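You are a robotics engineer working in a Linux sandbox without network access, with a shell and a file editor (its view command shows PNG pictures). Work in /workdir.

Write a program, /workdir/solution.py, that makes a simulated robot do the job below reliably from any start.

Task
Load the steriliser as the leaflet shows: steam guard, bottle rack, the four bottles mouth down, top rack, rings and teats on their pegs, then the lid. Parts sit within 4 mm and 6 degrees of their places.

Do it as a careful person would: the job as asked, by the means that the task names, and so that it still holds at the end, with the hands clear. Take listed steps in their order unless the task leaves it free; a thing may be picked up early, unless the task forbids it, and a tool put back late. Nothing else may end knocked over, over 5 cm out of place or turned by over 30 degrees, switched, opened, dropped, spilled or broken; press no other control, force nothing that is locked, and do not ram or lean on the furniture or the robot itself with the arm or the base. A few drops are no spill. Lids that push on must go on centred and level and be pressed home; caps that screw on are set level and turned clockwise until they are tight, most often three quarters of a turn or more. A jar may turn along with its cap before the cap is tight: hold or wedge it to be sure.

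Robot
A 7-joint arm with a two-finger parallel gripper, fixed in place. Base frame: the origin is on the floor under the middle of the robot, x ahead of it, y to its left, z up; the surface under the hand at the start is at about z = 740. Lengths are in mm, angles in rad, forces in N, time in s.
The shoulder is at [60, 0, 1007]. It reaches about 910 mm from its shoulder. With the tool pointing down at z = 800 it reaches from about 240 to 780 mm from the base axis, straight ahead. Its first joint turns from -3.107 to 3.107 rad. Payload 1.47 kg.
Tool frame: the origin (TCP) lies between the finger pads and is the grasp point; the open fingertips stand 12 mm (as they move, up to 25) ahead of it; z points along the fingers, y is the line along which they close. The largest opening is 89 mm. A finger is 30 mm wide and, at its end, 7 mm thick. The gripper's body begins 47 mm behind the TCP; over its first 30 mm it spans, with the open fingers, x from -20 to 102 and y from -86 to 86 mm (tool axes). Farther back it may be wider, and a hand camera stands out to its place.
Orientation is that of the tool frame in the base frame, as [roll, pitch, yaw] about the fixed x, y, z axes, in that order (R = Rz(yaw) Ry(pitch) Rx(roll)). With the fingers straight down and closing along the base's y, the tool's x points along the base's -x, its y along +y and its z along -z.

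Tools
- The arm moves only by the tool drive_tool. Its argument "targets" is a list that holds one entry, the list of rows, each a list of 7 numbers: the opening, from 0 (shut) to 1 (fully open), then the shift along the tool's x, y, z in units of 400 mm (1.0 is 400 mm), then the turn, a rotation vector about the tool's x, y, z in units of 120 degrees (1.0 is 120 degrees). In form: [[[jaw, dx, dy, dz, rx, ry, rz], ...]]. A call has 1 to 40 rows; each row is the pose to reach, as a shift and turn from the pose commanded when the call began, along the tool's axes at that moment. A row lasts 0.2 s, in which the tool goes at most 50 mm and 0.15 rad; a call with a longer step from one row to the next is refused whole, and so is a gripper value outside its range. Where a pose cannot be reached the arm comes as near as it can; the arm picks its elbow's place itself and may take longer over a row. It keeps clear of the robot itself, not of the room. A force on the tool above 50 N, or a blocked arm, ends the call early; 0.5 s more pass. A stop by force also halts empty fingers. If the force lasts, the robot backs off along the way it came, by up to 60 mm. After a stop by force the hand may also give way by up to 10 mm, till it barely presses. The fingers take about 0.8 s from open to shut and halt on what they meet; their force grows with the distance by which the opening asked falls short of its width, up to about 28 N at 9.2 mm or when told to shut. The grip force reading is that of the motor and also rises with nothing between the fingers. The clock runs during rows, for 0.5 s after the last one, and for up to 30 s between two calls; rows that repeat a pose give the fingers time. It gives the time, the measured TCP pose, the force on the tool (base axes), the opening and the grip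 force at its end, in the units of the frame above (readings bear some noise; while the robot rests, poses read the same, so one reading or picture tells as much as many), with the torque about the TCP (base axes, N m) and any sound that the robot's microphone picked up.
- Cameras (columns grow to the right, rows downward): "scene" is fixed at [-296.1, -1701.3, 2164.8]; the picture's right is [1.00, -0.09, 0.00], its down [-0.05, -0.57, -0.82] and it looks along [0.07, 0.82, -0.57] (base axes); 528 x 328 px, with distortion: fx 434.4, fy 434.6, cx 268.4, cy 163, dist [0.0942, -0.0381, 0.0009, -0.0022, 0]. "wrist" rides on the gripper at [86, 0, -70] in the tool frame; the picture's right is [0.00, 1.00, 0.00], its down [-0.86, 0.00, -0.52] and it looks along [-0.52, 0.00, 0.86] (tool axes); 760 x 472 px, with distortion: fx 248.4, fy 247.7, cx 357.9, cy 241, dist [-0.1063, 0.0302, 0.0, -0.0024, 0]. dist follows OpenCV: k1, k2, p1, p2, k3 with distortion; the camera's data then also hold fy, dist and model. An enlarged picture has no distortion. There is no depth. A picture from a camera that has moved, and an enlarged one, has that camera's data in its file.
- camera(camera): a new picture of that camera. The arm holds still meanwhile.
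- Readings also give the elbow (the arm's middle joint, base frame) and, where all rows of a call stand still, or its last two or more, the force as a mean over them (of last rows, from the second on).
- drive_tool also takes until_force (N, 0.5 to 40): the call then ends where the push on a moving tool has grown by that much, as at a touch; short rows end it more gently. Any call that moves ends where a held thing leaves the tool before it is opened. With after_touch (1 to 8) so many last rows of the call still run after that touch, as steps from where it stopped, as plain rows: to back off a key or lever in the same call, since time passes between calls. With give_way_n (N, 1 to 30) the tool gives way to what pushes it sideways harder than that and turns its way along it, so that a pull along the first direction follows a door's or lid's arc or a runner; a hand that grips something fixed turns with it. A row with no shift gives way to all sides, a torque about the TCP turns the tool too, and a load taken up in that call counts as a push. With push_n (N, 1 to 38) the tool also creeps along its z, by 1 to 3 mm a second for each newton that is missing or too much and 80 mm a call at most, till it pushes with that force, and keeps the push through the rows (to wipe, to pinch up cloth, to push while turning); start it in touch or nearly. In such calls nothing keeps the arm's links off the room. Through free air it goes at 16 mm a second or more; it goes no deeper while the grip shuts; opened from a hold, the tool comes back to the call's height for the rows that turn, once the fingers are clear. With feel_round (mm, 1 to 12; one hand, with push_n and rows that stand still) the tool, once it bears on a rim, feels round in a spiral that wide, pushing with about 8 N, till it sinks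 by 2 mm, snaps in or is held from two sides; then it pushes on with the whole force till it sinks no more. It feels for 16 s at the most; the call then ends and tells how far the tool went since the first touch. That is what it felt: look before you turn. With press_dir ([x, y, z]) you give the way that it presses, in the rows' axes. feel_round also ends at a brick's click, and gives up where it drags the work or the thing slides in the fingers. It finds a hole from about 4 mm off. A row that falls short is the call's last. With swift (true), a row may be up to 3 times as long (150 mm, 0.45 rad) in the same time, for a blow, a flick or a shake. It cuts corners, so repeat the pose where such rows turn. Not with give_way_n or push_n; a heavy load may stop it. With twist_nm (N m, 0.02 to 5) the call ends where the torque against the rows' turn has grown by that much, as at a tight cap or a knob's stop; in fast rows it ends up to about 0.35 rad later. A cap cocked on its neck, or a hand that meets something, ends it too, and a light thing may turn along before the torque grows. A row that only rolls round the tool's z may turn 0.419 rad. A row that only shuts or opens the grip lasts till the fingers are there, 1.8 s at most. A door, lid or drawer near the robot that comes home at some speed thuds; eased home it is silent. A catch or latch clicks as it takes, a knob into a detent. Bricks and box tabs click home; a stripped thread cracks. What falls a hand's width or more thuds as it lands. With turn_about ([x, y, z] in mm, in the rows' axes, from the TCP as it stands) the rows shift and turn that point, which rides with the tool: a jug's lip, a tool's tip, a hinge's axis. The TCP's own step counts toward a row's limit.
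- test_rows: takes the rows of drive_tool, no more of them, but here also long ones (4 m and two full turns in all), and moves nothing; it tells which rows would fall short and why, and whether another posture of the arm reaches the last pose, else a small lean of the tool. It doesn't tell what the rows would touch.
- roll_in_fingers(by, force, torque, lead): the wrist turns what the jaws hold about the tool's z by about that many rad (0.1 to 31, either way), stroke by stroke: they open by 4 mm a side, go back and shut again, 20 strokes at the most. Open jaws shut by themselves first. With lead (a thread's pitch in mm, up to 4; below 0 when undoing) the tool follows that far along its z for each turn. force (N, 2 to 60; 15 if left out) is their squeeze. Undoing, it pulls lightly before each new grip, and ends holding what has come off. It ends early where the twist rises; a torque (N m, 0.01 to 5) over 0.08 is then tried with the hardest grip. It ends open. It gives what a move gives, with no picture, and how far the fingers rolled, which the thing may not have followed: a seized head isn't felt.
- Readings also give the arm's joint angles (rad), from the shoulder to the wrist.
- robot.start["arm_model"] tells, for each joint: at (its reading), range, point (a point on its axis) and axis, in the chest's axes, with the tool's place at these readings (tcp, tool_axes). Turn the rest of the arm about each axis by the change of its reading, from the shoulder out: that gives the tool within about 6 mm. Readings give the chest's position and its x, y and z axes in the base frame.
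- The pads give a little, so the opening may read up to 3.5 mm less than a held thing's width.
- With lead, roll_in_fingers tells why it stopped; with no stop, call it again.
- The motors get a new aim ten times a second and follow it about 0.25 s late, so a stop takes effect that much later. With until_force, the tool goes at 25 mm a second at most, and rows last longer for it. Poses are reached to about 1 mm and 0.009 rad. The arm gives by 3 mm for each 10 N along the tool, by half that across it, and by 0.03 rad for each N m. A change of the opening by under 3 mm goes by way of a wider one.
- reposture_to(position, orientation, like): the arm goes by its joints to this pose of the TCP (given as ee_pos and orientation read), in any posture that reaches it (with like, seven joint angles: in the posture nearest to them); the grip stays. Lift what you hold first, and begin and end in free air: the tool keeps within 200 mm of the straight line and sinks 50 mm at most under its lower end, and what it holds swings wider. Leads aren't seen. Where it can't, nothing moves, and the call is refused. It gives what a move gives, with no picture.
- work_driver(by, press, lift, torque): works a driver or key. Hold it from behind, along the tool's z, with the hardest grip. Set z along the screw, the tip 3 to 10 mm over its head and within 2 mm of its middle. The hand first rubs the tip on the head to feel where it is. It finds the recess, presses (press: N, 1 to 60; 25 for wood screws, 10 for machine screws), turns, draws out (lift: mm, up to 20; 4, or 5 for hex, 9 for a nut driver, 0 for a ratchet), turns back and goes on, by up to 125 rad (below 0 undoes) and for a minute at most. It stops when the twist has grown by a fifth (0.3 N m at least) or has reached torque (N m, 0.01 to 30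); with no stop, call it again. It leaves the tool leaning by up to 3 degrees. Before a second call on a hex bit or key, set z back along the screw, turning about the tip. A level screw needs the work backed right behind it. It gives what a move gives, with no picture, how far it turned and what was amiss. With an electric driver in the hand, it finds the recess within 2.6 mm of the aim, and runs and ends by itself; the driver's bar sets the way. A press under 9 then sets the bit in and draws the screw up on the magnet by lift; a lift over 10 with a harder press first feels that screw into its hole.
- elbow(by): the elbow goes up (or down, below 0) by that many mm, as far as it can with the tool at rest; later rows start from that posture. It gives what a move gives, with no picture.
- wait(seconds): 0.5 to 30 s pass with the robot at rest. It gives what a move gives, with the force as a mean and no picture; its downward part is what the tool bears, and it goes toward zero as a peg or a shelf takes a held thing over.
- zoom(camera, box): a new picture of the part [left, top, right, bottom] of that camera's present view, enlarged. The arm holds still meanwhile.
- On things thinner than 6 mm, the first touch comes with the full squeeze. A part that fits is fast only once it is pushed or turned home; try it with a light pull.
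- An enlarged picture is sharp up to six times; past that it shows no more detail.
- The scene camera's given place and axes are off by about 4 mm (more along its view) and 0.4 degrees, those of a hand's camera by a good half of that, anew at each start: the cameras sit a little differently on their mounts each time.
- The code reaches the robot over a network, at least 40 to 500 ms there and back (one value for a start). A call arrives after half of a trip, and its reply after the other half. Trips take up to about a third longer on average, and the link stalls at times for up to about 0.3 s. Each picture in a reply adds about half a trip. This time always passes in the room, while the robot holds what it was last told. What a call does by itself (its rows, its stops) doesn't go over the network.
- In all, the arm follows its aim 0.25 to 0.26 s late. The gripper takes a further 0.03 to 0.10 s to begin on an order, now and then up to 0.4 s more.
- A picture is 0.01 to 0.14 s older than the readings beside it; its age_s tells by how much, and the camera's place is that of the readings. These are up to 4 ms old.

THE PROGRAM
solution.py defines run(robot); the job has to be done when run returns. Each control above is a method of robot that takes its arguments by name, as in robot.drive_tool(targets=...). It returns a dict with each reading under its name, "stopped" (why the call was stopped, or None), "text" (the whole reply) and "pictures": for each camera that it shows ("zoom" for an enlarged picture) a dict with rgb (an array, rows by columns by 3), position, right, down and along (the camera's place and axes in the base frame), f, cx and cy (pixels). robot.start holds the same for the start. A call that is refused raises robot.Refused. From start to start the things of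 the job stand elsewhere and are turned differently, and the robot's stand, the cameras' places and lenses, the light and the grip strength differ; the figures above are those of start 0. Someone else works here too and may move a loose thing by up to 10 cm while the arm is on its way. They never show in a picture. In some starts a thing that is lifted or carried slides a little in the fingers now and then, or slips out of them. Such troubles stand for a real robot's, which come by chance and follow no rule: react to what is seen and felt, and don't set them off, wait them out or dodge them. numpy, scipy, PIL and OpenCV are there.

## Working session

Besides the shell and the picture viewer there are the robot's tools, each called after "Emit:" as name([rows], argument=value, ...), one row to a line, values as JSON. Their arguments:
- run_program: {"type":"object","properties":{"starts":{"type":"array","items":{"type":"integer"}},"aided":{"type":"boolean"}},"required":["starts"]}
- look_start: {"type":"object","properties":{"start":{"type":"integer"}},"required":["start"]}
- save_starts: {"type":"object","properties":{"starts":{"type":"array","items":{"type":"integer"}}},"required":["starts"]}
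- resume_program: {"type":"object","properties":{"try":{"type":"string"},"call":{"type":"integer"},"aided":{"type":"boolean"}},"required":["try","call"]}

Start 0 reads:
time_s: 0.0
ee_pos: [362.2, 288.6, 1099.0]
orientation: [3.14, 0.002, -3.14]
wrist_force: [-0.8, -0.4, 0.2]
moment: [0.01, 0.01, 0.01]
opening: 88.8
gripper_force: 0.2
joint angles: [0.71, -0.202, 0.045, 1.88, 0.009, 1.463, -2.388]
elbow: [51.1, -5.2, 1304.8]
chest position: [0.1, 0.1, 1006.9]
chest axes: [[1.0, 0.0004, 0.0], [-0.0004, 1.0, 0.0], [0.0, 0.0, 1.0]]
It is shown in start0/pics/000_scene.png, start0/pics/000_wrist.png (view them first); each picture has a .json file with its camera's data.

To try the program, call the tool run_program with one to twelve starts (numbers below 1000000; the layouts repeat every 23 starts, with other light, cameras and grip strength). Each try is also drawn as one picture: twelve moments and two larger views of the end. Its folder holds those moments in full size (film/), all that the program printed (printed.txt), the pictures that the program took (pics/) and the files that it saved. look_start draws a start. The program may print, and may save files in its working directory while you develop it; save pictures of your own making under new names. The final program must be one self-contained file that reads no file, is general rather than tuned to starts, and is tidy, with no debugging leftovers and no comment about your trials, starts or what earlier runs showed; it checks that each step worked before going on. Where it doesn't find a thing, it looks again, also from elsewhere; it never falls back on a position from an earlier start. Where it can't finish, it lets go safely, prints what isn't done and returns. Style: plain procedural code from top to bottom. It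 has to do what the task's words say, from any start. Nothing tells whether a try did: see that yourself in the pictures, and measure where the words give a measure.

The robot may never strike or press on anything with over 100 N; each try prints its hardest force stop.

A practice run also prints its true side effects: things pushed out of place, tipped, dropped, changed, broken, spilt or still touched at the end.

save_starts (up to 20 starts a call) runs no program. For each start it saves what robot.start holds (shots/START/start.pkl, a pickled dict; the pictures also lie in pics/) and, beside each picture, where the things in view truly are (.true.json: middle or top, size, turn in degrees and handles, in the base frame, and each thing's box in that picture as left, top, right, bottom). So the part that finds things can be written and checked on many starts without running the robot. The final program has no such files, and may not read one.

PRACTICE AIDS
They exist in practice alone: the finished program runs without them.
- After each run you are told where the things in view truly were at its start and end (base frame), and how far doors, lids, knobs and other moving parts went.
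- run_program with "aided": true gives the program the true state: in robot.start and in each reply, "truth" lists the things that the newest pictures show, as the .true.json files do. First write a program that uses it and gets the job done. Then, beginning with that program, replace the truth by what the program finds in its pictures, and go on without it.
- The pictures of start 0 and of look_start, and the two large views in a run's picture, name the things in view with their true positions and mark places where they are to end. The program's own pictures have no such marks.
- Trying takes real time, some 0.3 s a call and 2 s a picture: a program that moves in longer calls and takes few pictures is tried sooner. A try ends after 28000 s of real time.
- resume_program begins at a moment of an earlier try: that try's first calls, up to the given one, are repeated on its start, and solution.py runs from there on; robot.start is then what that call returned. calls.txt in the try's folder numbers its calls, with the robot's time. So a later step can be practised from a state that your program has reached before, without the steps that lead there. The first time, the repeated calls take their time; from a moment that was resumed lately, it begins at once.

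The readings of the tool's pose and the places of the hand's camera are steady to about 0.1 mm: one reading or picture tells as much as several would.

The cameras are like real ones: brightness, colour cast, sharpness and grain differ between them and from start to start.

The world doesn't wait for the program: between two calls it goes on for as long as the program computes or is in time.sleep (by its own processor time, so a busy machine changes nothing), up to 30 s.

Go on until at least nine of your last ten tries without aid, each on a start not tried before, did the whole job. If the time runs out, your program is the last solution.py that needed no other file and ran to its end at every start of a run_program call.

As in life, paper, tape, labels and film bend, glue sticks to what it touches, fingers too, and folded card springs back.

```bash
cd /workdir; ls -laR . | head -50; cat start0/pics/*.json
```

```text
.:
total 16
drwxr-xr-x  4 agent agent 4096 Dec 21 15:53 .
drwxr-xr-x 22 root  root  4096 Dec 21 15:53 ..
drwxr-xr-x  2 agent agent 4096 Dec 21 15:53 pics
drwxr-xr-x  3 agent agent 4096 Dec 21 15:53 start0

./pics:
total 8
drwxr-xr-x 2 agent agent 4096 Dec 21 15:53 .
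drwxr-xr-x 4 agent agent 4096 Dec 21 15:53 ..

./start0:
total 12
drwxr-xr-x 3 agent agent 4096 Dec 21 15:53 .
drwxr-xr-x 4 agent agent 4096 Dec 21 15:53 ..
drwxr-xr-x 2 agent agent 4096 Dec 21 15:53 pics

./start0/pics:
total 688
drwxr-xr-x 2 agent agent   4096 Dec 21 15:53 .
drwxr-xr-x 3 agent agent   4096 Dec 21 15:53 ..
-rw-r--r-- 1 agent agent    276 Jan  1  1970 000_scene.json
-rw-r--r-- 1 agent agent 251787 Jan  1  1970 000_scene.png
-rw-r--r-- 1 agent agent    266 Jan  1  1970 000_wrist.json
-rw-r--r-- 1 agent agent 431856 Jan  1  1970 000_wrist.png
{"position": [-296.1, -1701.3, 2164.8], "right": [0.9959, -0.0905, 0.0], "down": [-0.0514, -0.5657, -0.823], "along": [0.0745, 0.8196, -0.568], "f": 434.4, "cx": 268.4, "cy": 163.0, "fy": 434.6, "dist": [0.0942, -0.0381, 0.0009, -0.0022, 0], "model": "radial", "age_s": 0.093}{"position": [276.6, 288.1, 1169.5], "right": [-0.0007, 1.0, 0.0012], "down": [0.8541, 0.0, 0.5199], "along": [0.5199, 0.0014, -0.8541], "f": 248.4, "cx": 357.9, "cy": 241.0, "fy": 247.7, "dist": [-0.1063, 0.0302, 0.0, -0.0024, 0], "model": "radial", "age_s": 0.038}
```

View /workdir/start0/pics/000_scene.png

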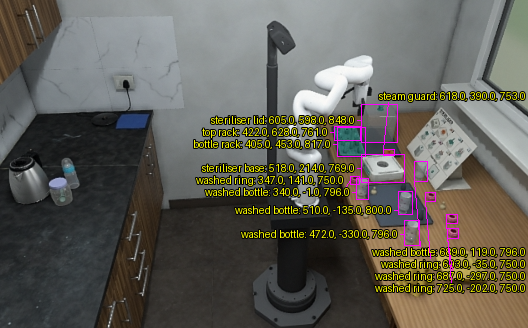

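View /workdir/start0/pics/000_wrist.png

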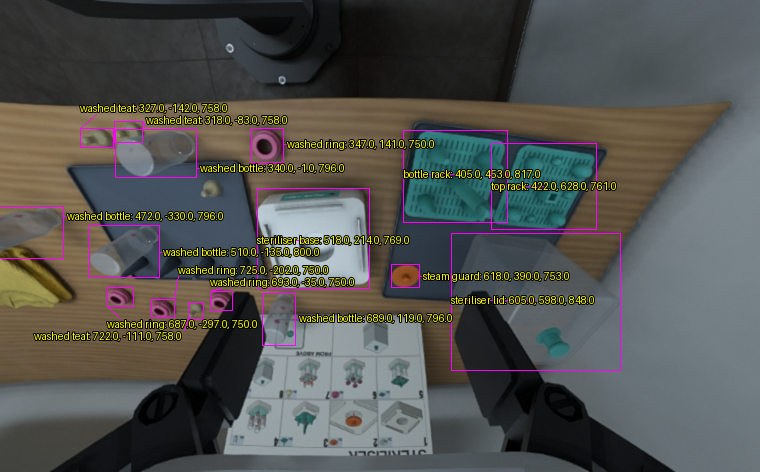

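Emit:
save_starts(starts=[0,1,2,3,4,5,6,7,8,9,10,11,12,13,14,15,16,17,18,19])

```text
shots/0: start.pkl, pics/000_scene.true.json, pics/000_wrist.true.json
shots/1: start.pkl, pics/000_scene.true.json, pics/000_wrist.true.json
shots/2: start.pkl, pics/000_scene.true.json, pics/000_wrist.true.json
shots/3: start.pkl, pics/000_scene.true.json, pics/000_wrist.true.json
shots/4: start.pkl, pics/000_scene.true.json, pics/000_wrist.true.json
shots/5: start.pkl, pics/000_scene.true.json, pics/000_wrist.true.json
shots/6: start.pkl, pics/000_scene.true.json, pics/000_wrist.true.json
shots/7: start.pkl, pics/000_scene.true.json, pics/000_wrist.true.json
shots/8: start.pkl, pics/000_scene.true.json, pics/000_wrist.true.json
shots/9: start.pkl, pics/000_scene.true.json, pics/000_wrist.true.json
shots/10: start.pkl, pics/000_scene.true.json, pics/000_wrist.true.json
shots/11: start.pkl, pics/000_scene.true.json, pics/000_wrist.true.json
shots/12: start.pkl, pics/000_scene.true.json, pics/000_wrist.true.json
shots/13: start.pkl, pics/000_scene.true.json, pics/000_wrist.true.json
shots/14: start.pkl, pics/000_scene.true.json, pics/000_wrist.true.json
shots/15: start.pkl, pics/000_scene.true.json, pics/000_wrist.true.json
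shots/16: start.pkl, pics/000_scene.true.json, pics/000_wrist.true.json
shots/17: start.pkl, pics/000_scene.true.json, pics/000_wrist.true.json
shots/18: start.pkl, pics/000_scene.true.json, pics/000_wrist.true.json
shots/19: start.pkl, pics/000_scene.true.json, pics/000_wrist.true.json
```

```bash
cd /workdir; nproc; free -g; python3 -V; python3 -c "import cv2, scipy, numpy; print(cv2.__version__, scipy.__version__, numpy.__version__)"; pip list 2>/dev/null; which gcc g++ cc
```

```text
2
               total        used        free      shared  buff/cache   available
Mem:               3           0           3           0           0           3
Swap:              0           0           0
Python 3.13.15
4.12.0 1.16.1 2.3.5which: no gcc in (/usr/local/sbin:/usr/local/bin:/usr/sbin:/usr/bin:/sbin:/bin)
which: no g++ in (/usr/local/sbin:/usr/local/bin:/usr/sbin:/usr/bin:/sbin:/bin)
which: no cc in (/usr/local/sbin:/usr/local/bin:/usr/sbin:/usr/bin:/sbin:/bin)
```

Emit:
save_starts(starts=[20,21,22,23,24,25])

```text
shots/20: start.pkl, pics/000_scene.true.json, pics/000_wrist.true.json
shots/21: start.pkl, pics/000_scene.true.json, pics/000_wrist.true.json
shots/22: start.pkl, pics/000_scene.true.json, pics/000_wrist.true.json
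shots/23: start.pkl, pics/000_scene.true.json, pics/000_wrist.true.json
shots/24: start.pkl, pics/000_scene.true.json, pics/000_wrist.true.json
shots/25: start.pkl, pics/000_scene.true.json, pics/000_wrist.true.json
```

```bash
cd /workdir; cat shots/0/pics/000_wrist.true.json; echo; python3 -c "
import pickle
s=pickle.load(open('shots/0/start.pkl','rb'))
for k,v in s.items():
    if k=='pictures':
        for c,p in v.items(): print(c,{a:(b if a!='rgb' else b.shape) for a,b in p.items()})
    else: print(k,v)
"; ls shots/0/pics
```

```text
{"time_s": 0.0, "things": [{"name": "steriliser base", "centre": [518.0, 214.0, 769.0], "size": [176.0, 176.0, 59.0], "yaw": -86.0, "tilt": 0, "foot_top_z": [740.0, 799.0], "box": [257, 188, 369, 288]}, {"name": "steam guard", "centre": [618.0, 390.0, 753.0], "size": [61.0, 61.0, 19.0], "yaw": -120.0, "tilt": 0, "foot_top_z": [744.0, 763.0], "box": [391, 264, 419, 287]}, {"name": "bottle rack", "centre": [405.0, 453.0, 817.0], "size": [150.0, 150.0, 146.0], "yaw": -95.0, "tilt": 0, "foot_top_z": [744.0, 890.0], "box": [403, 130, 507, 222]}, {"name": "top rack", "centre": [422.0, 628.0, 761.0], "size": [150.0, 150.0, 34.0], "yaw": -95.0, "tilt": 0, "foot_top_z": [744.0, 778.0], "box": [491, 143, 596, 229]}, {"name": "steriliser lid", "centre": [605.0, 598.0, 848.0], "size": [172.0, 172.0, 208.0], "yaw": -95.0, "tilt": 0, "foot_top_z": [744.0, 952.0], "box": [451, 233, 620, 370]}, {"name": "washed bottle", "centre": [689.0, 119.0, 796.0], "size": [52.0, 50.0, 112.0], "yaw": 105.0, "tilt": 0, "foot_top_z": [740.0, 852.0], "box": [262, 293, 295, 345]}, {"name": "washed ring", "centre": [693.0, -35.0, 750.0], "size": [49.0, 48.0, 21.0], "yaw": -51.0, "tilt": 0, "foot_top_z": [740.0, 761.0], "box": [210, 291, 232, 310]}, {"name": "washed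 teat", "centre": [318.0, -83.0, 758.0], "size": [30.0, 29.0, 36.0], "yaw": -100.0, "tilt": 0, "foot_top_z": [740.0, 775.0], "box": [114, 121, 142, 142]}, {"name": "washed bottle", "centre": [510.0, -135.0, 800.0], "size": [52.0, 50.0, 112.0], "yaw": 153.0, "tilt": 0, "foot_top_z": [744.0, 856.0], "box": [89, 225, 159, 277]}, {"name": "washed ring", "centre": [347.0, 141.0, 750.0], "size": [49.0, 48.0, 21.0], "yaw": 79.0, "tilt": 0, "foot_top_z": [740.0, 761.0], "box": [251, 128, 283, 162]}, {"name": "washed teat", "centre": [327.0, -142.0, 758.0], "size": [30.0, 29.0, 36.0], "yaw": -65.0, "tilt": 0, "foot_top_z": [740.0, 775.0], "box": [80, 128, 113, 147]}, {"name": "washed bottle", "centre": [472.0, -330.0, 796.0], "size": [52.0, 50.0, 112.0], "yaw": 151.0, "tilt": 0, "foot_top_z": [740.0, 852.0], "box": [-62, 206, 63, 258]}, {"name": "washed ring", "centre": [687.0, -297.0, 750.0], "size": [49.0, 48.0, 21.0], "yaw": 135.0, "tilt": 0, "foot_top_z": [740.0, 761.0], "box": [107, 287, 133, 306]}, {"name": "washed teat", "centre": [722.0, -111.0, 758.0], "size": [30.0, 29.0, 36.0], "yaw": 143.0, "tilt": 0, "foot_top_z": [740.0, 775.0], "box": [188, 302, 203, 318]}, {"name": "washed bottle", "centre": [340.0, -1.0, 796.0], "size": [52.0, 50.0, 112.0], "yaw": -113.0, "tilt": 0, "foot_top_z": [740.0, 852.0], "box": [115, 129, 196, 177]}, {"name": "washed ring", "centre": [725.0, -202.0, 750.0], "size": [49.0, 48.0, 21.0], "yaw": 128.0, "tilt": 0, "foot_top_z": [740.0, 761.0], "box": [151, 299, 174, 317]}]}
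stopped None
text time_s: 0.0
ee_pos: [362.2, 288.6, 1099.0]
orientation: [3.14, 0.002, -3.14]
wrist_force: [-0.8, -0.4, 0.2]
moment: [0.01, 0.01, 0.01]
opening: 88.8
gripper_force: 0.2
joint angles: [0.71, -0.202, 0.045, 1.88, 0.009, 1.463, -2.388]
elbow: [51.1, -5.2, 1304.8]
chest position: [0.1, 0.1, 1006.9]
chest axes: [[1.0, 0.0004, 0.0], [-0.0004, 1.0, 0.0], [0.0, 0.0, 1.0]]
time_s 0.0
ee_pos [362.2, 288.6, 1099.0]
orientation [3.14, 0.002, -3.14]
wrist_force [-0.8, -0.4, 0.2]
moment [0.01, 0.01, 0.01]
opening 88.8
gripper_force 0.2
joint angles [0.71, -0.202, 0.045, 1.88, 0.009, 1.463, -2.388]
elbow [51.1, -5.2, 1304.8]
chest position [0.1, 0.1, 1006.9]
chest axes [[1.0, 0.0004, 0.0], [-0.0004, 1.0, 0.0], [0.0, 0.0, 1.0]]
scene {'position': array([ -296.1, -1701.3,  2164.8]), 'right': array([ 0.9959, -0.0905,  0.    ]), 'down': array([-0.0514, -0.5657, -0.823 ]), 'along': array([ 0.0745,  0.8196, -0.568 ]), 'f': 434.4, 'cx': 268.4, 'cy': 163.0, 'fy': 434.6, 'dist': array([ 0.0942, -0.0381,  0.0009, -0.0022,  0.    ]), 'model': 'radial', 'age_s': 0.093, 'rgb': (328, 528, 3)}
wrist {'position': array([ 276.6,  288.1, 1169.5]), 'right': array([-7.0e-04,  1.0e+00,  1.2e-03]), 'down': array([0.8541, 0.    , 0.5199]), 'along': array([ 0.5199,  0.0014, -0.8541]), 'f': 248.4, 'cx': 357.9, 'cy': 241.0, 'fy': 247.7, 'dist': array([-0.1063,  0.0302,  0.    , -0.0024,  0.    ]), 'model': 'radial', 'age_s': 0.038, 'rgb': (472, 760, 3)}
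arm_model {'at': [0.71052, -0.20298, 0.04503, 1.8792, 0.0089, 1.46293, -2.38848], 'range': [[-3.05433, 3.05433], [-2.02458, 2.05949], [-3.05433, 3.05433], [-0.05236, 3.15905], [-3.05433, 3.05433], [-1.65806, 3.10669], [-3.05433, 3.05433]], 'point': [[60.0, 0.0, 0.0], [60.0, 0.0, 0.0], [15.2, -38.5, 287.0], [52.6, -3.2, 297.6], [306.5, 236.0, 338.5], [306.5, 236.0, 338.5], [362.0, 288.1, 241.7]], 'axis': [[0.0, 0.0, 1.0], [-0.6522, 0.758, 0.0], [-0.1528, -0.1314, 0.9795], [-0.685, 0.7285, -0.0091], [0.7251, 0.6805, -0.1055], [-0.6844, 0.7291, -0.0002], [0.0017, 0.0013, -1.0]], 'slides': [False, False, False, False, False, False, False], 'tcp': [362.3, 288.3, 91.9], 'tool_axes': [[-1.0, -0.0006, -0.0017], [-0.0006, 1.0, 0.0013], [0.0017, 0.0013, -1.0]]}
000_scene.json
000_scene.png
000_scene.true.json
000_wrist.json
000_wrist.png
000_wrist.true.json
```

```bash
cd /workdir; mkdir -p dev view; cat > dev/ov.py <<'E'
import pickle, json, numpy as np, cv2, glob
for s in range(26):
    st=pickle.load(open(f'shots/{s}/start.pkl','rb'))
    T={}
    for c in ('wrist','scene'):
        for t in json.load(open(f'shots/{s}/pics/000_{c}.true.json'))['things']:
            T[(t['name'],tuple(t['centre']))]=t
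    print('==',s,st['ee_pos'],st['orientation'],st['chest position'],st['pictures']['scene']['position'], st['pictures']['wrist']['f'])
    for k in sorted(T):
        t=T[k]; print('   ',t['name'],t['centre'],t['size'],t['yaw'],t['tilt'],t['foot_top_z'])
E
python3 dev/ov.py | head -230
```

```text
== 0 [362.2, 288.6, 1099.0] [3.14, 0.002, -3.14] [0.1, 0.1, 1006.9] [ -296.1 -1701.3  2164.8] 248.4
    bottle rack [405.0, 453.0, 817.0] [150.0, 150.0, 146.0] -95.0 0 [744.0, 890.0]
    steam guard [618.0, 390.0, 753.0] [61.0, 61.0, 19.0] -120.0 0 [744.0, 763.0]
    steriliser base [518.0, 214.0, 769.0] [176.0, 176.0, 59.0] -86.0 0 [740.0, 799.0]
    steriliser lid [605.0, 598.0, 848.0] [172.0, 172.0, 208.0] -95.0 0 [744.0, 952.0]
    top rack [422.0, 628.0, 761.0] [150.0, 150.0, 34.0] -95.0 0 [744.0, 778.0]
    washed bottle [340.0, -1.0, 796.0] [52.0, 50.0, 112.0] -113.0 0 [740.0, 852.0]
    washed bottle [472.0, -330.0, 796.0] [52.0, 50.0, 112.0] 151.0 0 [740.0, 852.0]
    washed bottle [510.0, -135.0, 800.0] [52.0, 50.0, 112.0] 153.0 0 [744.0, 856.0]
    washed bottle [689.0, 119.0, 796.0] [52.0, 50.0, 112.0] 105.0 0 [740.0, 852.0]
    washed ring [347.0, 141.0, 750.0] [49.0, 48.0, 21.0] 79.0 0 [740.0, 761.0]
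    washed ring [687.0, -297.0, 750.0] [49.0, 48.0, 21.0] 135.0 0 [740.0, 761.0]
    washed ring [693.0, -35.0, 750.0] [49.0, 48.0, 21.0] -51.0 0 [740.0, 761.0]
    washed ring [725.0, -202.0, 750.0] [49.0, 48.0, 21.0] 128.0 0 [740.0, 761.0]
    washed teat [318.0, -83.0, 758.0] [30.0, 29.0, 36.0] -100.0 0 [740.0, 775.0]
    washed teat [327.0, -142.0, 758.0] [30.0, 29.0, 36.0] -65.0 0 [740.0, 775.0]
    washed teat [722.0, -111.0, 758.0] [30.0, 29.0, 36.0] 143.0 0 [740.0, 775.0]
== 1 [415.1, 180.7, 1002.9] [-3.141, 0.0, -3.141] [-0.0, 0.1, 1007.0] [ -208.2 -1316.   2073.9] 248.4
    bottle rack [468.0, 387.0, 817.0] [150.0, 150.0, 146.0] -90.0 0 [744.0, 890.0]
    steam guard [608.0, 364.0, 753.0] [61.0, 61.0, 19.0] 86.0 0 [744.0, 763.0]
    steriliser base [660.0, 161.0, 769.0] [176.0, 176.0, 59.0] 100.0 0 [740.0, 799.0]
    steriliser lid [653.0, 550.0, 848.0] [172.0, 172.0, 208.0] -90.0 0 [744.0, 952.0]
    top rack [468.0, 563.0, 761.0] [150.0, 150.0, 34.0] -90.0 0 [744.0, 778.0]
    washed bottle [382.0, -274.0, 796.0] [52.0, 50.0, 112.0] -63.0 0 [740.0, 852.0]
    washed bottle [385.0, -5.0, 796.0] [52.0, 50.0, 112.0] -16.0 0 [740.0, 852.0]
    washed bottle [410.0, 101.0, 796.0] [52.0, 50.0, 112.0] -25.0 0 [740.0, 852.0]
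    washed bottle [601.0, -350.0, 796.0] [52.0, 50.0, 112.0] 112.0 0 [740.0, 852.0]
    washed ring [393.0, 189.0, 750.0] [49.0, 48.0, 21.0] -35.0 0 [740.0, 761.0]
    washed ring [482.0, -89.0, 754.0] [49.0, 48.0, 21.0] -130.0 0 [744.0, 765.0]
    washed ring [484.0, -367.0, 750.0] [49.0, 48.0, 21.0] -145.0 0 [740.0, 761.0]
    washed ring [751.0, -64.0, 750.0] [49.0, 48.0, 21.0] -67.0 0 [740.0, 761.0]
    washed teat [575.0, -121.0, 762.0] [30.0, 29.0, 36.0] -22.0 0 [744.0, 779.0]
    washed teat [726.0, -193.0, 758.0] [30.0, 29.0, 36.0] -24.0 0 [740.0, 775.0]
    washed teat [797.0, -268.0, 758.0] [30.0, 29.0, 36.0] 83.0 0 [740.0, 775.0]
== 2 [378.1, 365.2, 1065.0] [-3.141, 0.0, 3.141] [-0.2, 0.0, 1007.1] [  143.  -1119.9  1667.7] 248.4
    bottle rack [419.0, 333.0, 817.0] [150.0, 150.0, 146.0] -89.0 0 [744.0, 890.0]
    steam guard [657.0, 313.0, 753.0] [61.0, 61.0, 19.0] -11.0 0 [744.0, 763.0]
    steriliser base [544.0, 112.0, 769.0] [176.0, 176.0, 59.0] -88.0 0 [740.0, 799.0]
    steriliser lid [603.0, 498.0, 848.0] [172.0, 172.0, 208.0] -89.0 0 [744.0, 952.0]
    top rack [417.0, 509.0, 761.0] [150.0, 150.0, 34.0] -89.0 0 [744.0, 778.0]
    washed bottle [401.0, -61.0, 800.0] [52.0, 50.0, 112.0] 170.0 0 [744.0, 856.0]
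    washed bottle [495.0, -274.0, 800.0] [52.0, 50.0, 112.0] -136.0 0 [744.0, 856.0]
    washed bottle [580.0, -209.0, 800.0] [52.0, 50.0, 112.0] -90.0 0 [744.0, 856.0]
    washed bottle [677.0, -22.0, 796.0] [52.0, 50.0, 112.0] 5.0 0 [740.0, 852.0]
    washed ring [389.0, 154.0, 750.0] [49.0, 48.0, 21.0] -129.0 0 [740.0, 761.0]
    washed ring [497.0, -171.0, 754.0] [49.0, 48.0, 21.0] 37.0 0 [744.0, 765.0]
    washed ring [575.0, -401.0, 750.0] [49.0, 48.0, 21.0] -104.0 0 [740.0, 761.0]
    washed ring [711.0, -234.0, 750.0] [49.0, 48.0, 21.0] -87.0 0 [740.0, 761.0]
    washed teat [315.0, -236.0, 758.0] [30.0, 29.0, 36.0] -86.0 0 [740.0, 775.0]
    washed teat [665.0, -94.0, 758.0] [30.0, 29.0, 36.0] -30.0 0 [740.0, 775.0]
    washed teat [673.0, -167.0, 758.0] [30.0, 29.0, 36.0] 171.0 0 [740.0, 775.0]
== 3 [184.4, 412.3, 1055.2] [-3.142, 0.0, 3.142] [0.0, 0.0, 1007.0] [ 1136.8 -1617.   1989.1] 248.4
    bottle rack [128.0, 463.0, 817.0] [150.0, 150.0, 146.0] -45.0 0 [744.0, 890.0]
    rack tray [134.0, 594.0, 746.0] [350.0, 370.0, 12.0] -45.0 0 [740.0, 752.0]
    steam guard [297.0, 563.0, 753.0] [61.0, 61.0, 19.0] 171.0 0 [744.0, 763.0]
    steriliser base [309.0, 330.0, 769.0] [176.0, 176.0, 59.0] 33.0 0 [740.0, 799.0]
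    steriliser lid [144.0, 709.0, 848.0] [172.0, 172.0, 208.0] -45.0 0 [744.0, 952.0]
    top rack [4.0, 588.0, 761.0] [150.0, 150.0, 34.0] -45.0 0 [744.0, 778.0]
    washed bottle [355.0, 93.0, 796.0] [52.0, 50.0, 112.0] 72.0 0 [740.0, 852.0]
    washed bottle [544.0, 194.0, 800.0] [52.0, 50.0, 112.0] -82.0 0 [744.0, 856.0]
    washed bottle [678.0, 328.0, 796.0] [52.0, 50.0, 112.0] -50.0 0 [740.0, 852.0]
    washed bottle [789.0, 191.0, 796.0] [52.0, 50.0, 112.0] 44.0 0 [740.0, 852.0]
    washed ring [431.0, 40.0, 750.0] [49.0, 48.0, 21.0] 124.0 0 [740.0, 761.0]
    washed ring [509.0, 413.0, 750.0] [49.0, 48.0, 21.0] 131.0 0 [740.0, 761.0]
    washed ring [610.0, 69.0, 754.0] [49.0, 48.0, 21.0] -67.0 0 [744.0, 765.0]
    washed ring [676.0, -68.0, 750.0] [49.0, 48.0, 21.0] -111.0 0 [740.0, 761.0]
    washed teat [429.0, 481.0, 758.0] [30.0, 29.0, 36.0] -140.0 0 [740.0, 775.0]
    washed teat [587.0, 423.0, 758.0] [30.0, 29.0, 36.0] -57.0 0 [740.0, 775.0]
== 4 [384.9, 256.6, 1104.4] [3.141, 0.0, 3.141] [-0.1, -0.0, 1007.1] [ 815.9 -854.9 1858.9] 248.4
    bottle rack [188.0, 479.0, 817.0] [150.0, 150.0, 146.0] -45.0 0 [744.0, 890.0]
    steam guard [276.0, 614.0, 753.0] [61.0, 61.0, 19.0] -136.0 0 [744.0, 763.0]
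    steriliser base [451.0, 381.0, 769.0] [176.0, 176.0, 59.0] -41.0 0 [740.0, 799.0]
    steriliser lid [201.0, 725.0, 848.0] [172.0, 172.0, 208.0] -45.0 0 [744.0, 952.0]
    top rack [62.0, 603.0, 761.0] [150.0, 150.0, 34.0] -45.0 0 [744.0, 778.0]
    washed bottle [556.0, 478.0, 796.0] [52.0, 50.0, 112.0] -50.0 0 [740.0, 852.0]
    washed bottle [648.0, 340.0, 796.0] [52.0, 50.0, 112.0] -9.0 0 [740.0, 852.0]
    washed bottle [773.0, 6.0, 796.0] [52.0, 50.0, 112.0] 45.0 0 [740.0, 852.0]
    washed bottle [817.0, 306.0, 796.0] [52.0, 50.0, 112.0] 88.0 0 [740.0, 852.0]
    washed ring [369.0, 204.0, 750.0] [49.0, 48.0, 21.0] -46.0 0 [740.0, 761.0]
    washed ring [540.0, 18.0, 750.0] [49.0, 48.0, 21.0] -81.0 0 [740.0, 761.0]
    washed ring [571.0, 209.0, 754.0] [49.0, 48.0, 21.0] -41.0 0 [744.0, 765.0]
    washed ring [871.0, 125.0, 750.0] [49.0, 48.0, 21.0] 33.0 0 [740.0, 761.0]
    washed teat [358.0, 290.0, 758.0] [30.0, 29.0, 36.0] 4.0 0 [740.0, 775.0]
    washed teat [528.0, 104.0, 762.0] [30.0, 29.0, 36.0] -171.0 0 [744.0, 779.0]
    washed teat [618.0, 262.0, 762.0] [30.0, 29.0, 36.0] 89.0 0 [744.0, 779.0]
== 5 [445.3, 126.4, 1012.0] [-3.141, 0.0, -3.142] [-0.0, -0.2, 1007.0] [ -365.7 -1098.7  2195.4] 248.4
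    bottle rack [418.0, 437.0, 817.0] [150.0, 150.0, 146.0] -90.0 0 [744.0, 890.0]
    steam guard [639.0, 460.0, 753.0] [61.0, 61.0, 19.0] 8.0 0 [744.0, 763.0]
    steriliser base [614.0, 236.0, 769.0] [176.0, 176.0, 59.0] 176.0 0 [740.0, 799.0]
    steriliser lid [603.0, 600.0, 848.0] [172.0, 172.0, 208.0] -90.0 0 [744.0, 952.0]
    top rack [418.0, 613.0, 761.0] [150.0, 150.0, 34.0] -90.0 0 [744.0, 778.0]
    washed bottle [327.0, 39.0, 796.0] [52.0, 50.0, 112.0] -164.0 0 [740.0, 852.0]
    washed bottle [407.0, -203.0, 800.0] [52.0, 50.0, 112.0] -12.0 0 [744.0, 856.0]
    washed bottle [673.0, -268.0, 796.0] [52.0, 50.0, 112.0] -94.0 0 [740.0, 852.0]
    washed bottle [688.0, 88.0, 796.0] [52.0, 50.0, 112.0] -83.0 0 [740.0, 852.0]
    washed ring [331.0, -40.0, 750.0] [49.0, 48.0, 21.0] 0.0 0 [740.0, 761.0]
    washed ring [476.0, -81.0, 754.0] [49.0, 48.0, 21.0] 64.0 0 [744.0, 765.0]
    washed ring [682.0, -64.0, 750.0] [49.0, 48.0, 21.0] 4.0 0 [740.0, 761.0]
    washed ring [728.0, -159.0, 750.0] [49.0, 48.0, 21.0] 13.0 0 [740.0, 761.0]
    washed teat [434.0, -1.0, 762.0] [30.0, 29.0, 36.0] 106.0 0 [744.0, 779.0]
    washed teat [528.0, -192.0, 762.0] [30.0, 29.0, 36.0] 115.0 0 [744.0, 779.0]
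    washed teat [596.0, -65.0, 762.0] [30.0, 29.0, 36.0] -6.0 0 [744.0, 779.0]
== 6 [388.9, 210.6, 1061.5] [-3.141, 0.0, -3.142] [0.1, 0.1, 1007.0] [  663.5 -1436.9  1882.9] 248.4
    bottle rack [128.0, 534.0, 817.0] [150.0, 150.0, 146.0] -45.0 0 [744.0, 890.0]
    steam guard [303.0, 676.0, 753.0] [61.0, 61.0, 19.0] 133.0 0 [744.0, 763.0]
    steriliser base [379.0, 450.0, 769.0] [176.0, 176.0, 59.0] -131.0 0 [740.0, 799.0]
    steriliser lid [144.0, 780.0, 848.0] [172.0, 172.0, 208.0] -45.0 0 [744.0, 952.0]
    top rack [4.0, 658.0, 761.0] [150.0, 150.0, 34.0] -45.0 0 [744.0, 778.0]
    washed bottle [296.0, 306.0, 796.0] [52.0, 50.0, 112.0] 122.0 0 [740.0, 852.0]
    washed bottle [563.0, 494.0, 796.0] [52.0, 50.0, 112.0] 51.0 0 [740.0, 852.0]
    washed bottle [752.0, 145.0, 796.0] [52.0, 50.0, 112.0] 166.0 0 [740.0, 852.0]
    washed bottle [800.0, 348.0, 796.0] [52.0, 50.0, 112.0] 73.0 0 [740.0, 852.0]
    washed ring [541.0, 338.0, 754.0] [49.0, 48.0, 21.0] -46.0 0 [744.0, 765.0]
    washed ring [652.0, 367.0, 750.0] [49.0, 48.0, 21.0] 85.0 0 [740.0, 761.0]
    washed ring [658.0, 163.0, 754.0] [49.0, 48.0, 21.0] -48.0 0 [744.0, 765.0]
    washed ring [673.0, -6.0, 750.0] [49.0, 48.0, 21.0] -65.0 0 [740.0, 761.0]
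    washed teat [419.0, 303.0, 762.0] [30.0, 29.0, 36.0] -127.0 0 [744.0, 779.0]
    washed teat [458.0, 264.0, 762.0] [30.0, 29.0, 36.0] 174.0 0 [744.0, 779.0]
    washed teat [487.0, 84.0, 758.0] [30.0, 29.0, 36.0] -1.0 0 [740.0, 775.0]
== 7 [343.3, 108.1, 1060.9] [3.142, 0.0, -3.142] [-0.1, -0.1, 1007.0] [  664.9 -1034.1  1894.7] 248.4
    bottle rack [163.0, 428.0, 817.0] [150.0, 150.0, 146.0] -45.0 0 [744.0, 890.0]
    steam guard [274.0, 571.0, 753.0] [61.0, 61.0, 19.0] -69.0 0 [744.0, 763.0]
    steriliser base [346.0, 308.0, 769.0] [176.0, 176.0, 59.0] 116.0 0 [740.0, 799.0]
    steriliser lid [179.0, 674.0, 848.0] [172.0, 172.0, 208.0] -45.0 0 [744.0, 952.0]
    top rack [39.0, 552.0, 761.0] [150.0, 150.0, 34.0] -45.0 0 [744.0, 778.0]
    washed bottle [545.0, 221.0, 800.0] [52.0, 50.0, 112.0] -101.0 0 [744.0, 856.0]
    washed bottle [618.0, 370.0, 796.0] [52.0, 50.0, 112.0] 141.0 0 [740.0, 852.0]
    washed bottle [718.0, -35.0, 796.0] [52.0, 50.0, 112.0] -138.0 0 [740.0, 852.0]
    washed bottle [857.0, 226.0, 796.0] [52.0, 50.0, 112.0] 140.0 0 [740.0, 852.0]
    washed ring [403.0, 73.0, 750.0] [49.0, 48.0, 21.0] 108.0 0 [740.0, 761.0]
    washed ring [478.0, -24.0, 750.0] [49.0, 48.0, 21.0] 80.0 0 [740.0, 761.0]
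    washed ring [548.0, 428.0, 750.0] [49.0, 48.0, 21.0] 9.0 0 [740.0, 761.0]
    washed ring [687.0, 254.0, 750.0] [49.0, 48.0, 21.0] 13.0 0 [740.0, 761.0]
    washed teat [500.0, 148.0, 762.0] [30.0, 29.0, 36.0] -118.0 0 [744.0, 779.0]
    washed teat [539.0, -86.0, 758.0] [30.0, 29.0, 36.0] 25.0 0 [740.0, 775.0]
    washed teat [612.0, 15.0, 762.0] [30.0, 29.0, 36.0] -171.0 0 [744.0, 779.0]
== 8 [426.7, 321.0, 1028.5] [3.141, 0.0, -3.141] [-0.1, 0.0, 1007.1] [    5.7 -1030.7  1922. ] 248.4
    bottle rack [470.0, 356.0, 817.0] [150.0, 150.0, 146.0] -91.0 0 [744.0, 890.0]
    steam guard [680.0, 358.0, 753.0] [61.0, 61.0, 19.0] 85.0 0 [744.0, 763.0]
    steriliser base [605.0, 126.0, 769.0] [176.0, 176.0, 59.0] -12.0 0 [740.0, 799.0]
    steriliser lid [657.0, 517.0, 848.0] [172.0, 172.0, 208.0] -91.0 0 [744.0, 952.0]
    top rack [472.0, 532.0, 761.0] [150.0, 150.0, 34.0] -91.0 0 [744.0, 778.0]
    washed bottle [385.0, -288.0, 796.0] [52.0, 50.0, 112.0] -107.0 0 [740.0, 852.0]
    washed bottle [390.0, 100.0, 796.0] [52.0, 50.0, 112.0] -58.0 0 [740.0, 852.0]
    washed bottle [617.0, -169.0, 800.0] [52.0, 50.0, 112.0] 152.0 0 [744.0, 856.0]
    washed bottle [741.0, -398.0, 796.0] [52.0, 50.0, 112.0] 67.0 0 [740.0, 852.0]
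    washed ring [390.0, -141.0, 750.0] [49.0, 48.0, 21.0] -47.0 0 [740.0, 761.0]
    washed ring [474.0, -143.0, 754.0] [49.0, 48.0, 21.0] 103.0 0 [744.0, 765.0]
    washed ring [570.0, -54.0, 754.0] [49.0, 48.0, 21.0] -86.0 0 [744.0, 765.0]
    washed ring [749.0, -139.0, 750.0] [49.0, 48.0, 21.0] -38.0 0 [740.0, 761.0]
    washed teat [408.0, 30.0, 758.0] [30.0, 29.0, 36.0] -177.0 0 [740.0, 775.0]
    washed teat [445.0, 180.0, 758.0] [30.0, 29.0, 36.0] -68.0 0 [740.0, 775.0]
    washed teat [697.0, -240.0, 758.0] [30.0, 29.0, 36.0] -119.0 0 [740.0, 775.0]
== 9 [408.7, 343.8, 1061.8] [-3.142, 0.0, 3.142] [-0.1, 0.1, 1007.1] [ -612.5 -1469.9  1902. ] 248.4
    bottle rack [408.0, 292.0, 817.0] [150.0, 150.0, 146.0] -90.0 0 [744.0, 890.0]
    rack tray [505.0, 380.0, 746.0] [350.0, 370.0, 12.0] -90.0 0 [740.0, 752.0]
    steam guard [627.0, 28.0, 749.0] [61.0, 61.0, 19.0] 113.0 0 [740.0, 759.0]
    steriliser base [428.0, 74.0, 769.0] [176.0, 176.0, 59.0] 76.0 0 [740.0, 799.0]
    steriliser lid [590.0, 344.0, 848.0] [172.0, 172.0, 208.0] -95.0 0 [744.0, 952.0]
    top rack [409.0, 468.0, 761.0] [150.0, 150.0, 34.0] -90.0 0 [744.0, 778.0]
    washed bottle [417.0, -87.0, 800.0] [52.0, 50.0, 112.0] 132.0 0 [744.0, 856.0]
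    washed bottle [523.0, -269.0, 800.0] [52.0, 50.0, 112.0] -140.0 0 [744.0, 856.0]
    washed bottle [696.0, -422.0, 796.0] [52.0, 50.0, 112.0] 152.0 0 [740.0, 852.0]
    washed bottle [706.0, -238.0, 796.0] [52.0, 50.0, 112.0] -117.0 0 [740.0, 852.0]
    washed ring [336.0, -215.0, 750.0] [49.0, 48.0, 21.0] -18.0 0 [740.0, 761.0]
    washed ring [419.0, -280.0, 754.0] [49.0, 48.0, 21.0] -150.0 0 [744.0, 765.0]
    washed ring [441.0, -167.0, 754.0] [49.0, 48.0, 21.0] 169.0 0 [744.0, 765.0]
    washed ring [676.0, -65.0, 750.0] [49.0, 48.0, 21.0] 13.0 0 [740.0, 761.0]
    washed teat [325.0, -116.0, 758.0] [30.0, 29.0, 36.0] 72.0 0 [740.0, 775.0]
    washed teat [508.0, -184.0, 762.0] [30.0, 29.0, 36.0] 49.0 0 [744.0, 779.0]
== 10 [472.0, 249.8, 1100.8] [3.141, 0.0, 3.142] [-0.0, 0.1, 1007.0] [  958.9 -1162.3  1937.9] 248.4
    bottle rack [204.0, 472.0, 817.0] [150.0, 150.0, 146.0] -42.0 0 [744.0, 890.0]
    steam guard [594.0, 440.0, 749.0] [61.0, 61.0, 19.0] -42.0 0 [740.0, 759.0]
    steriliser base [435.0, 380.0, 769.0] [176.0, 176.0, 59.0] -51.0 0 [740.0, 799.0]
    steriliser lid [207.0, 719.0, 848.0] [172.0, 172.0, 208.0] -42.0 0 [744.0, 952.0]
    top rack [73.0, 590.0, 761.0] [150.0, 150.0, 34.0] -42.0 0 [744.0, 778.0]
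    washed bottle [536.0, 240.0, 800.0] [52.0, 50.0, 112.0] -85.0 0 [744.0, 856.0]
    washed bottle [589.0, 302.0, 800.0] [52.0, 50.0, 112.0] -45.0 0 [744.0, 856.0]
    washed bottle [644.0, 25.0, 800.0] [52.0, 50.0, 112.0] 67.0 0 [744.0, 856.0]
    washed bottle [720.0, 272.0, 796.0] [52.0, 50.0, 112.0] 32.0 0 [740.0, 852.0]
    washed ring [268.0, 289.0, 750.0] [49.0, 48.0, 21.0] -160.0 0 [740.0, 761.0]
    washed ring [527.0, 145.0, 754.0] [49.0, 48.0, 21.0] -139.0 0 [744.0, 765.0]
    washed ring [643.0, 143.0, 754.0] [49.0, 48.0, 21.0] -18.0 0 [744.0, 765.0]
    washed ring [733.0, 93.0, 754.0] [49.0, 48.0, 21.0] 103.0 0 [744.0, 765.0]
    washed teat [445.0, 128.0, 758.0] [30.0, 29.0, 36.0] 142.0 0 [740.0, 775.0]
    washed teat [465.0, 205.0, 762.0] [30.0, 29.0, 36.0] -145.0 0 [744.0, 779.0]
    washed teat [759.0, 168.0, 762.0] [30.0, 29.0, 36.0] -47.0 0 [744.0, 779.0]
== 11 [461.8, 31.8, 1002.9] [-3.141, 0.0, -3.141] [-0.0, -0.2, 1007.1] [ -224.1 -1525.5  1890.5] 248.4
    bottle rack [373.0, 308.0, 817.0] [150.0, 150.0, 146.0] -88.0 0 [744.0, 890.0]
    steam guard [522.0, 334.0, 753.0] [61.0, 61.0, 19.0] -125.0 0 [744.0, 763.0]
    steriliser base [483.0, 84.0, 769.0] [176.0, 176.0, 59.0] -89.0 0 [740.0, 799.0]
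    steriliser lid [552.0, 477.0, 848.0] [172.0, 172.0, 208.0] -88.0 0 [744.0, 952.0]
    top rack [367.0, 484.0, 761.0] [150.0, 150.0, 34.0] -88.0 0 [744.0, 778.0]
    washed bottle [290.0, -327.0, 796.0] [52.0, 50.0, 112.0] -154.0 0 [740.0, 852.0]
    washed bottle [371.0, -329.0, 800.0] [52.0, 50.0, 112.0] -169.0 0 [744.0, 856.0]
    washed bottle [410.0, -185.0, 800.0] [52.0, 50.0, 112.0] 123.0 0 [744.0, 856.0]
    washed bottle [633.0, -14.0, 796.0] [52.0, 50.0, 112.0] 127.0 0 [740.0, 852.0]
    washed ring [274.0, -230.0, 750.0] [49.0, 48.0, 21.0] -82.0 0 [740.0, 761.0]
    washed ring [461.0, -445.0, 750.0] [49.0, 48.0, 21.0] 178.0 0 [740.0, 761.0]
    washed ring [653.0, -201.0, 750.0] [49.0, 48.0, 21.0] -20.0 0 [740.0, 761.0]
    washed ring [719.0, -294.0, 750.0] [49.0, 48.0, 21.0] 150.0 0 [740.0, 761.0]
    washed teat [273.0, -164.0, 758.0] [30.0, 29.0, 36.0] 29.0 0 [740.0, 775.0]
    washed teat [323.0, 150.0, 758.0] [30.0, 29.0, 36.0] -71.0 0 [740.0, 775.0]
    washed teat [329.0, 25.0, 758.0] [30.0, 29.0, 36.0] 64.0 0 [740.0, 775.0]
== 12 [363.2, 146.1, 1083.9] [3.141, 0.0, 3.142] [0.1, -0.2, 1006.8] [  -10.6 -1071.9  1902.3] 248.4
    bottle rack [468.0, 287.0, 817.0] [150.0, 150.0, 146.0] -90.0 0 [744.0, 890.0]
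    steam guard [635.0, 306.0, 753.0] [61.0, 61.0, 19.0] -147.0 0 [744.0, 763.0]
    steriliser base [683.0, 77.0, 769.0] [176.0, 176.0, 59.0] -85.0 0 [740.0, 799.0]
    steriliser lid [653.0, 450.0, 848.0] [172.0, 172.0, 208.0] -90.0 0 [744.0, 952.0]
    top rack [468.0, 463.0, 761.0] [150.0, 150.0, 34.0] -90.0 0 [744.0, 778.0]
    washed bottle [431.0, 15.0, 796.0] [52.0, 50.0, 112.0] -170.0 0 [740.0, 852.0]
    washed bottle [514.0, -109.0, 800.0] [52.0, 50.0, 112.0] 25.0 0 [744.0, 856.0]
    washed bottle [631.0, -440.0, 796.0] [52.0, 50.0, 112.0] 160.0 0 [740.0, 852.0]
    washed bottle [792.0, -335.0, 796.0] [52.0, 50.0, 112.0] 180.0 0 [740.0, 852.0]
    washed ring [382.0, -216.0, 750.0] [49.0, 48.0, 21.0] -18.0 0 [740.0, 761.0]
    washed ring [502.0, 135.0, 750.0] [49.0, 48.0, 21.0] -108.0 0 [740.0, 761.0]
    washed ring [708.0, -74.0, 750.0] [49.0, 48.0, 21.0] 23.0 0 [740.0, 761.0]
    washed ring [722.0, -194.0, 750.0] [49.0, 48.0, 21.0] 132.0 0 [740.0, 761.0]
    washed teat [369.0, -72.0, 758.0] [30.0, 29.0, 36.0] -154.0 0 [740.0, 775.0]
    washed teat [444.0, -201.0, 762.0] [30.0, 29.0, 36.0] 32.0 0 [744.0, 779.0]
    washed teat [544.0, -428.0, 758.0] [30.0, 29.0, 36.0] 72.0 0 [740.0, 775.0]
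== 13 [376.9, 105.8, 1108.6] [3.142, 0.0, -3.141] [0.0, -0.0, 1007.0] [ 783.3 -943.6 2240.3] 248.4
    bottle rack [128.0, 534.0, 817.0] [150.0, 150.0, 146.0] -45.0 0 [744.0, 890.0]
    steam guard [275.0, 627.0, 753.0] [61.0, 61.0, 19.0] 26.0 0 [744.0, 763.0]
    steriliser base [385.0, 489.0, 769.0] [176.0, 176.0, 59.0] -55.0 0 [740.0, 799.0]
    steriliser lid [144.0, 780.0, 848.0] [172.0, 172.0, 208.0] -45.0 0 [744.0, 952.0]
    top rack [4.0, 658.0, 761.0] [150.0, 150.0, 34.0] -45.0 0 [744.0, 778.0]
    washed bottle [537.0, 203.0, 800.0] [52.0, 50.0, 112.0] -93.0 0 [744.0, 856.0]
    washed bottle [598.0, 117.0, 800.0] [52.0, 50.0, 112.0] -112.0 0 [744.0, 856.0]
    washed bottle [761.0, 366.0, 796.0] [52.0, 50.0, 112.0] 140.0 0 [740.0, 852.0]Traceback (most recent call last):
  File "/workdir/dev/ov.py", line 10, in <module>
    t=T[k]; print('   ',t['name'],t['centre'],t['size'],t['yaw'],t['tilt'],t['foot_top_z'])
            ~~~~~^^^^^^^^^^^^^^^^^^^^^^^^^^^^^^^^^^^^^^^^^^^^^^^^^^^^^^^^^^^^^^^^^^^^^^^^^^
BrokenPipeError: [Errno 32] Broken pipe
```

```bash
cd /workdir; cat > dev/mont.py <<'E'
import pickle, numpy as np, cv2
for cam in ('wrist','scene'):
  for g in range(4):
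    ims=[]
    for s in range(g*6,g*6+6):
        st=pickle.load(open(f'shots/{s}/start.pkl','rb'))
        im=st['pictures'][cam]['rgb'][:,:,::-1].copy()
        im=cv2.resize(im,(760,472))
        cv2.putText(im,str(s),(5,25),0,1,(0,255,255),2)
        ims.append(im)
    cv2.imwrite(f'view/m_{cam}_{g}.png',np.vstack([np.hstack(ims[i:i+2]) for i in (0,2,4)]))
E
python3 dev/mont.py
```

```text
(no output)
```

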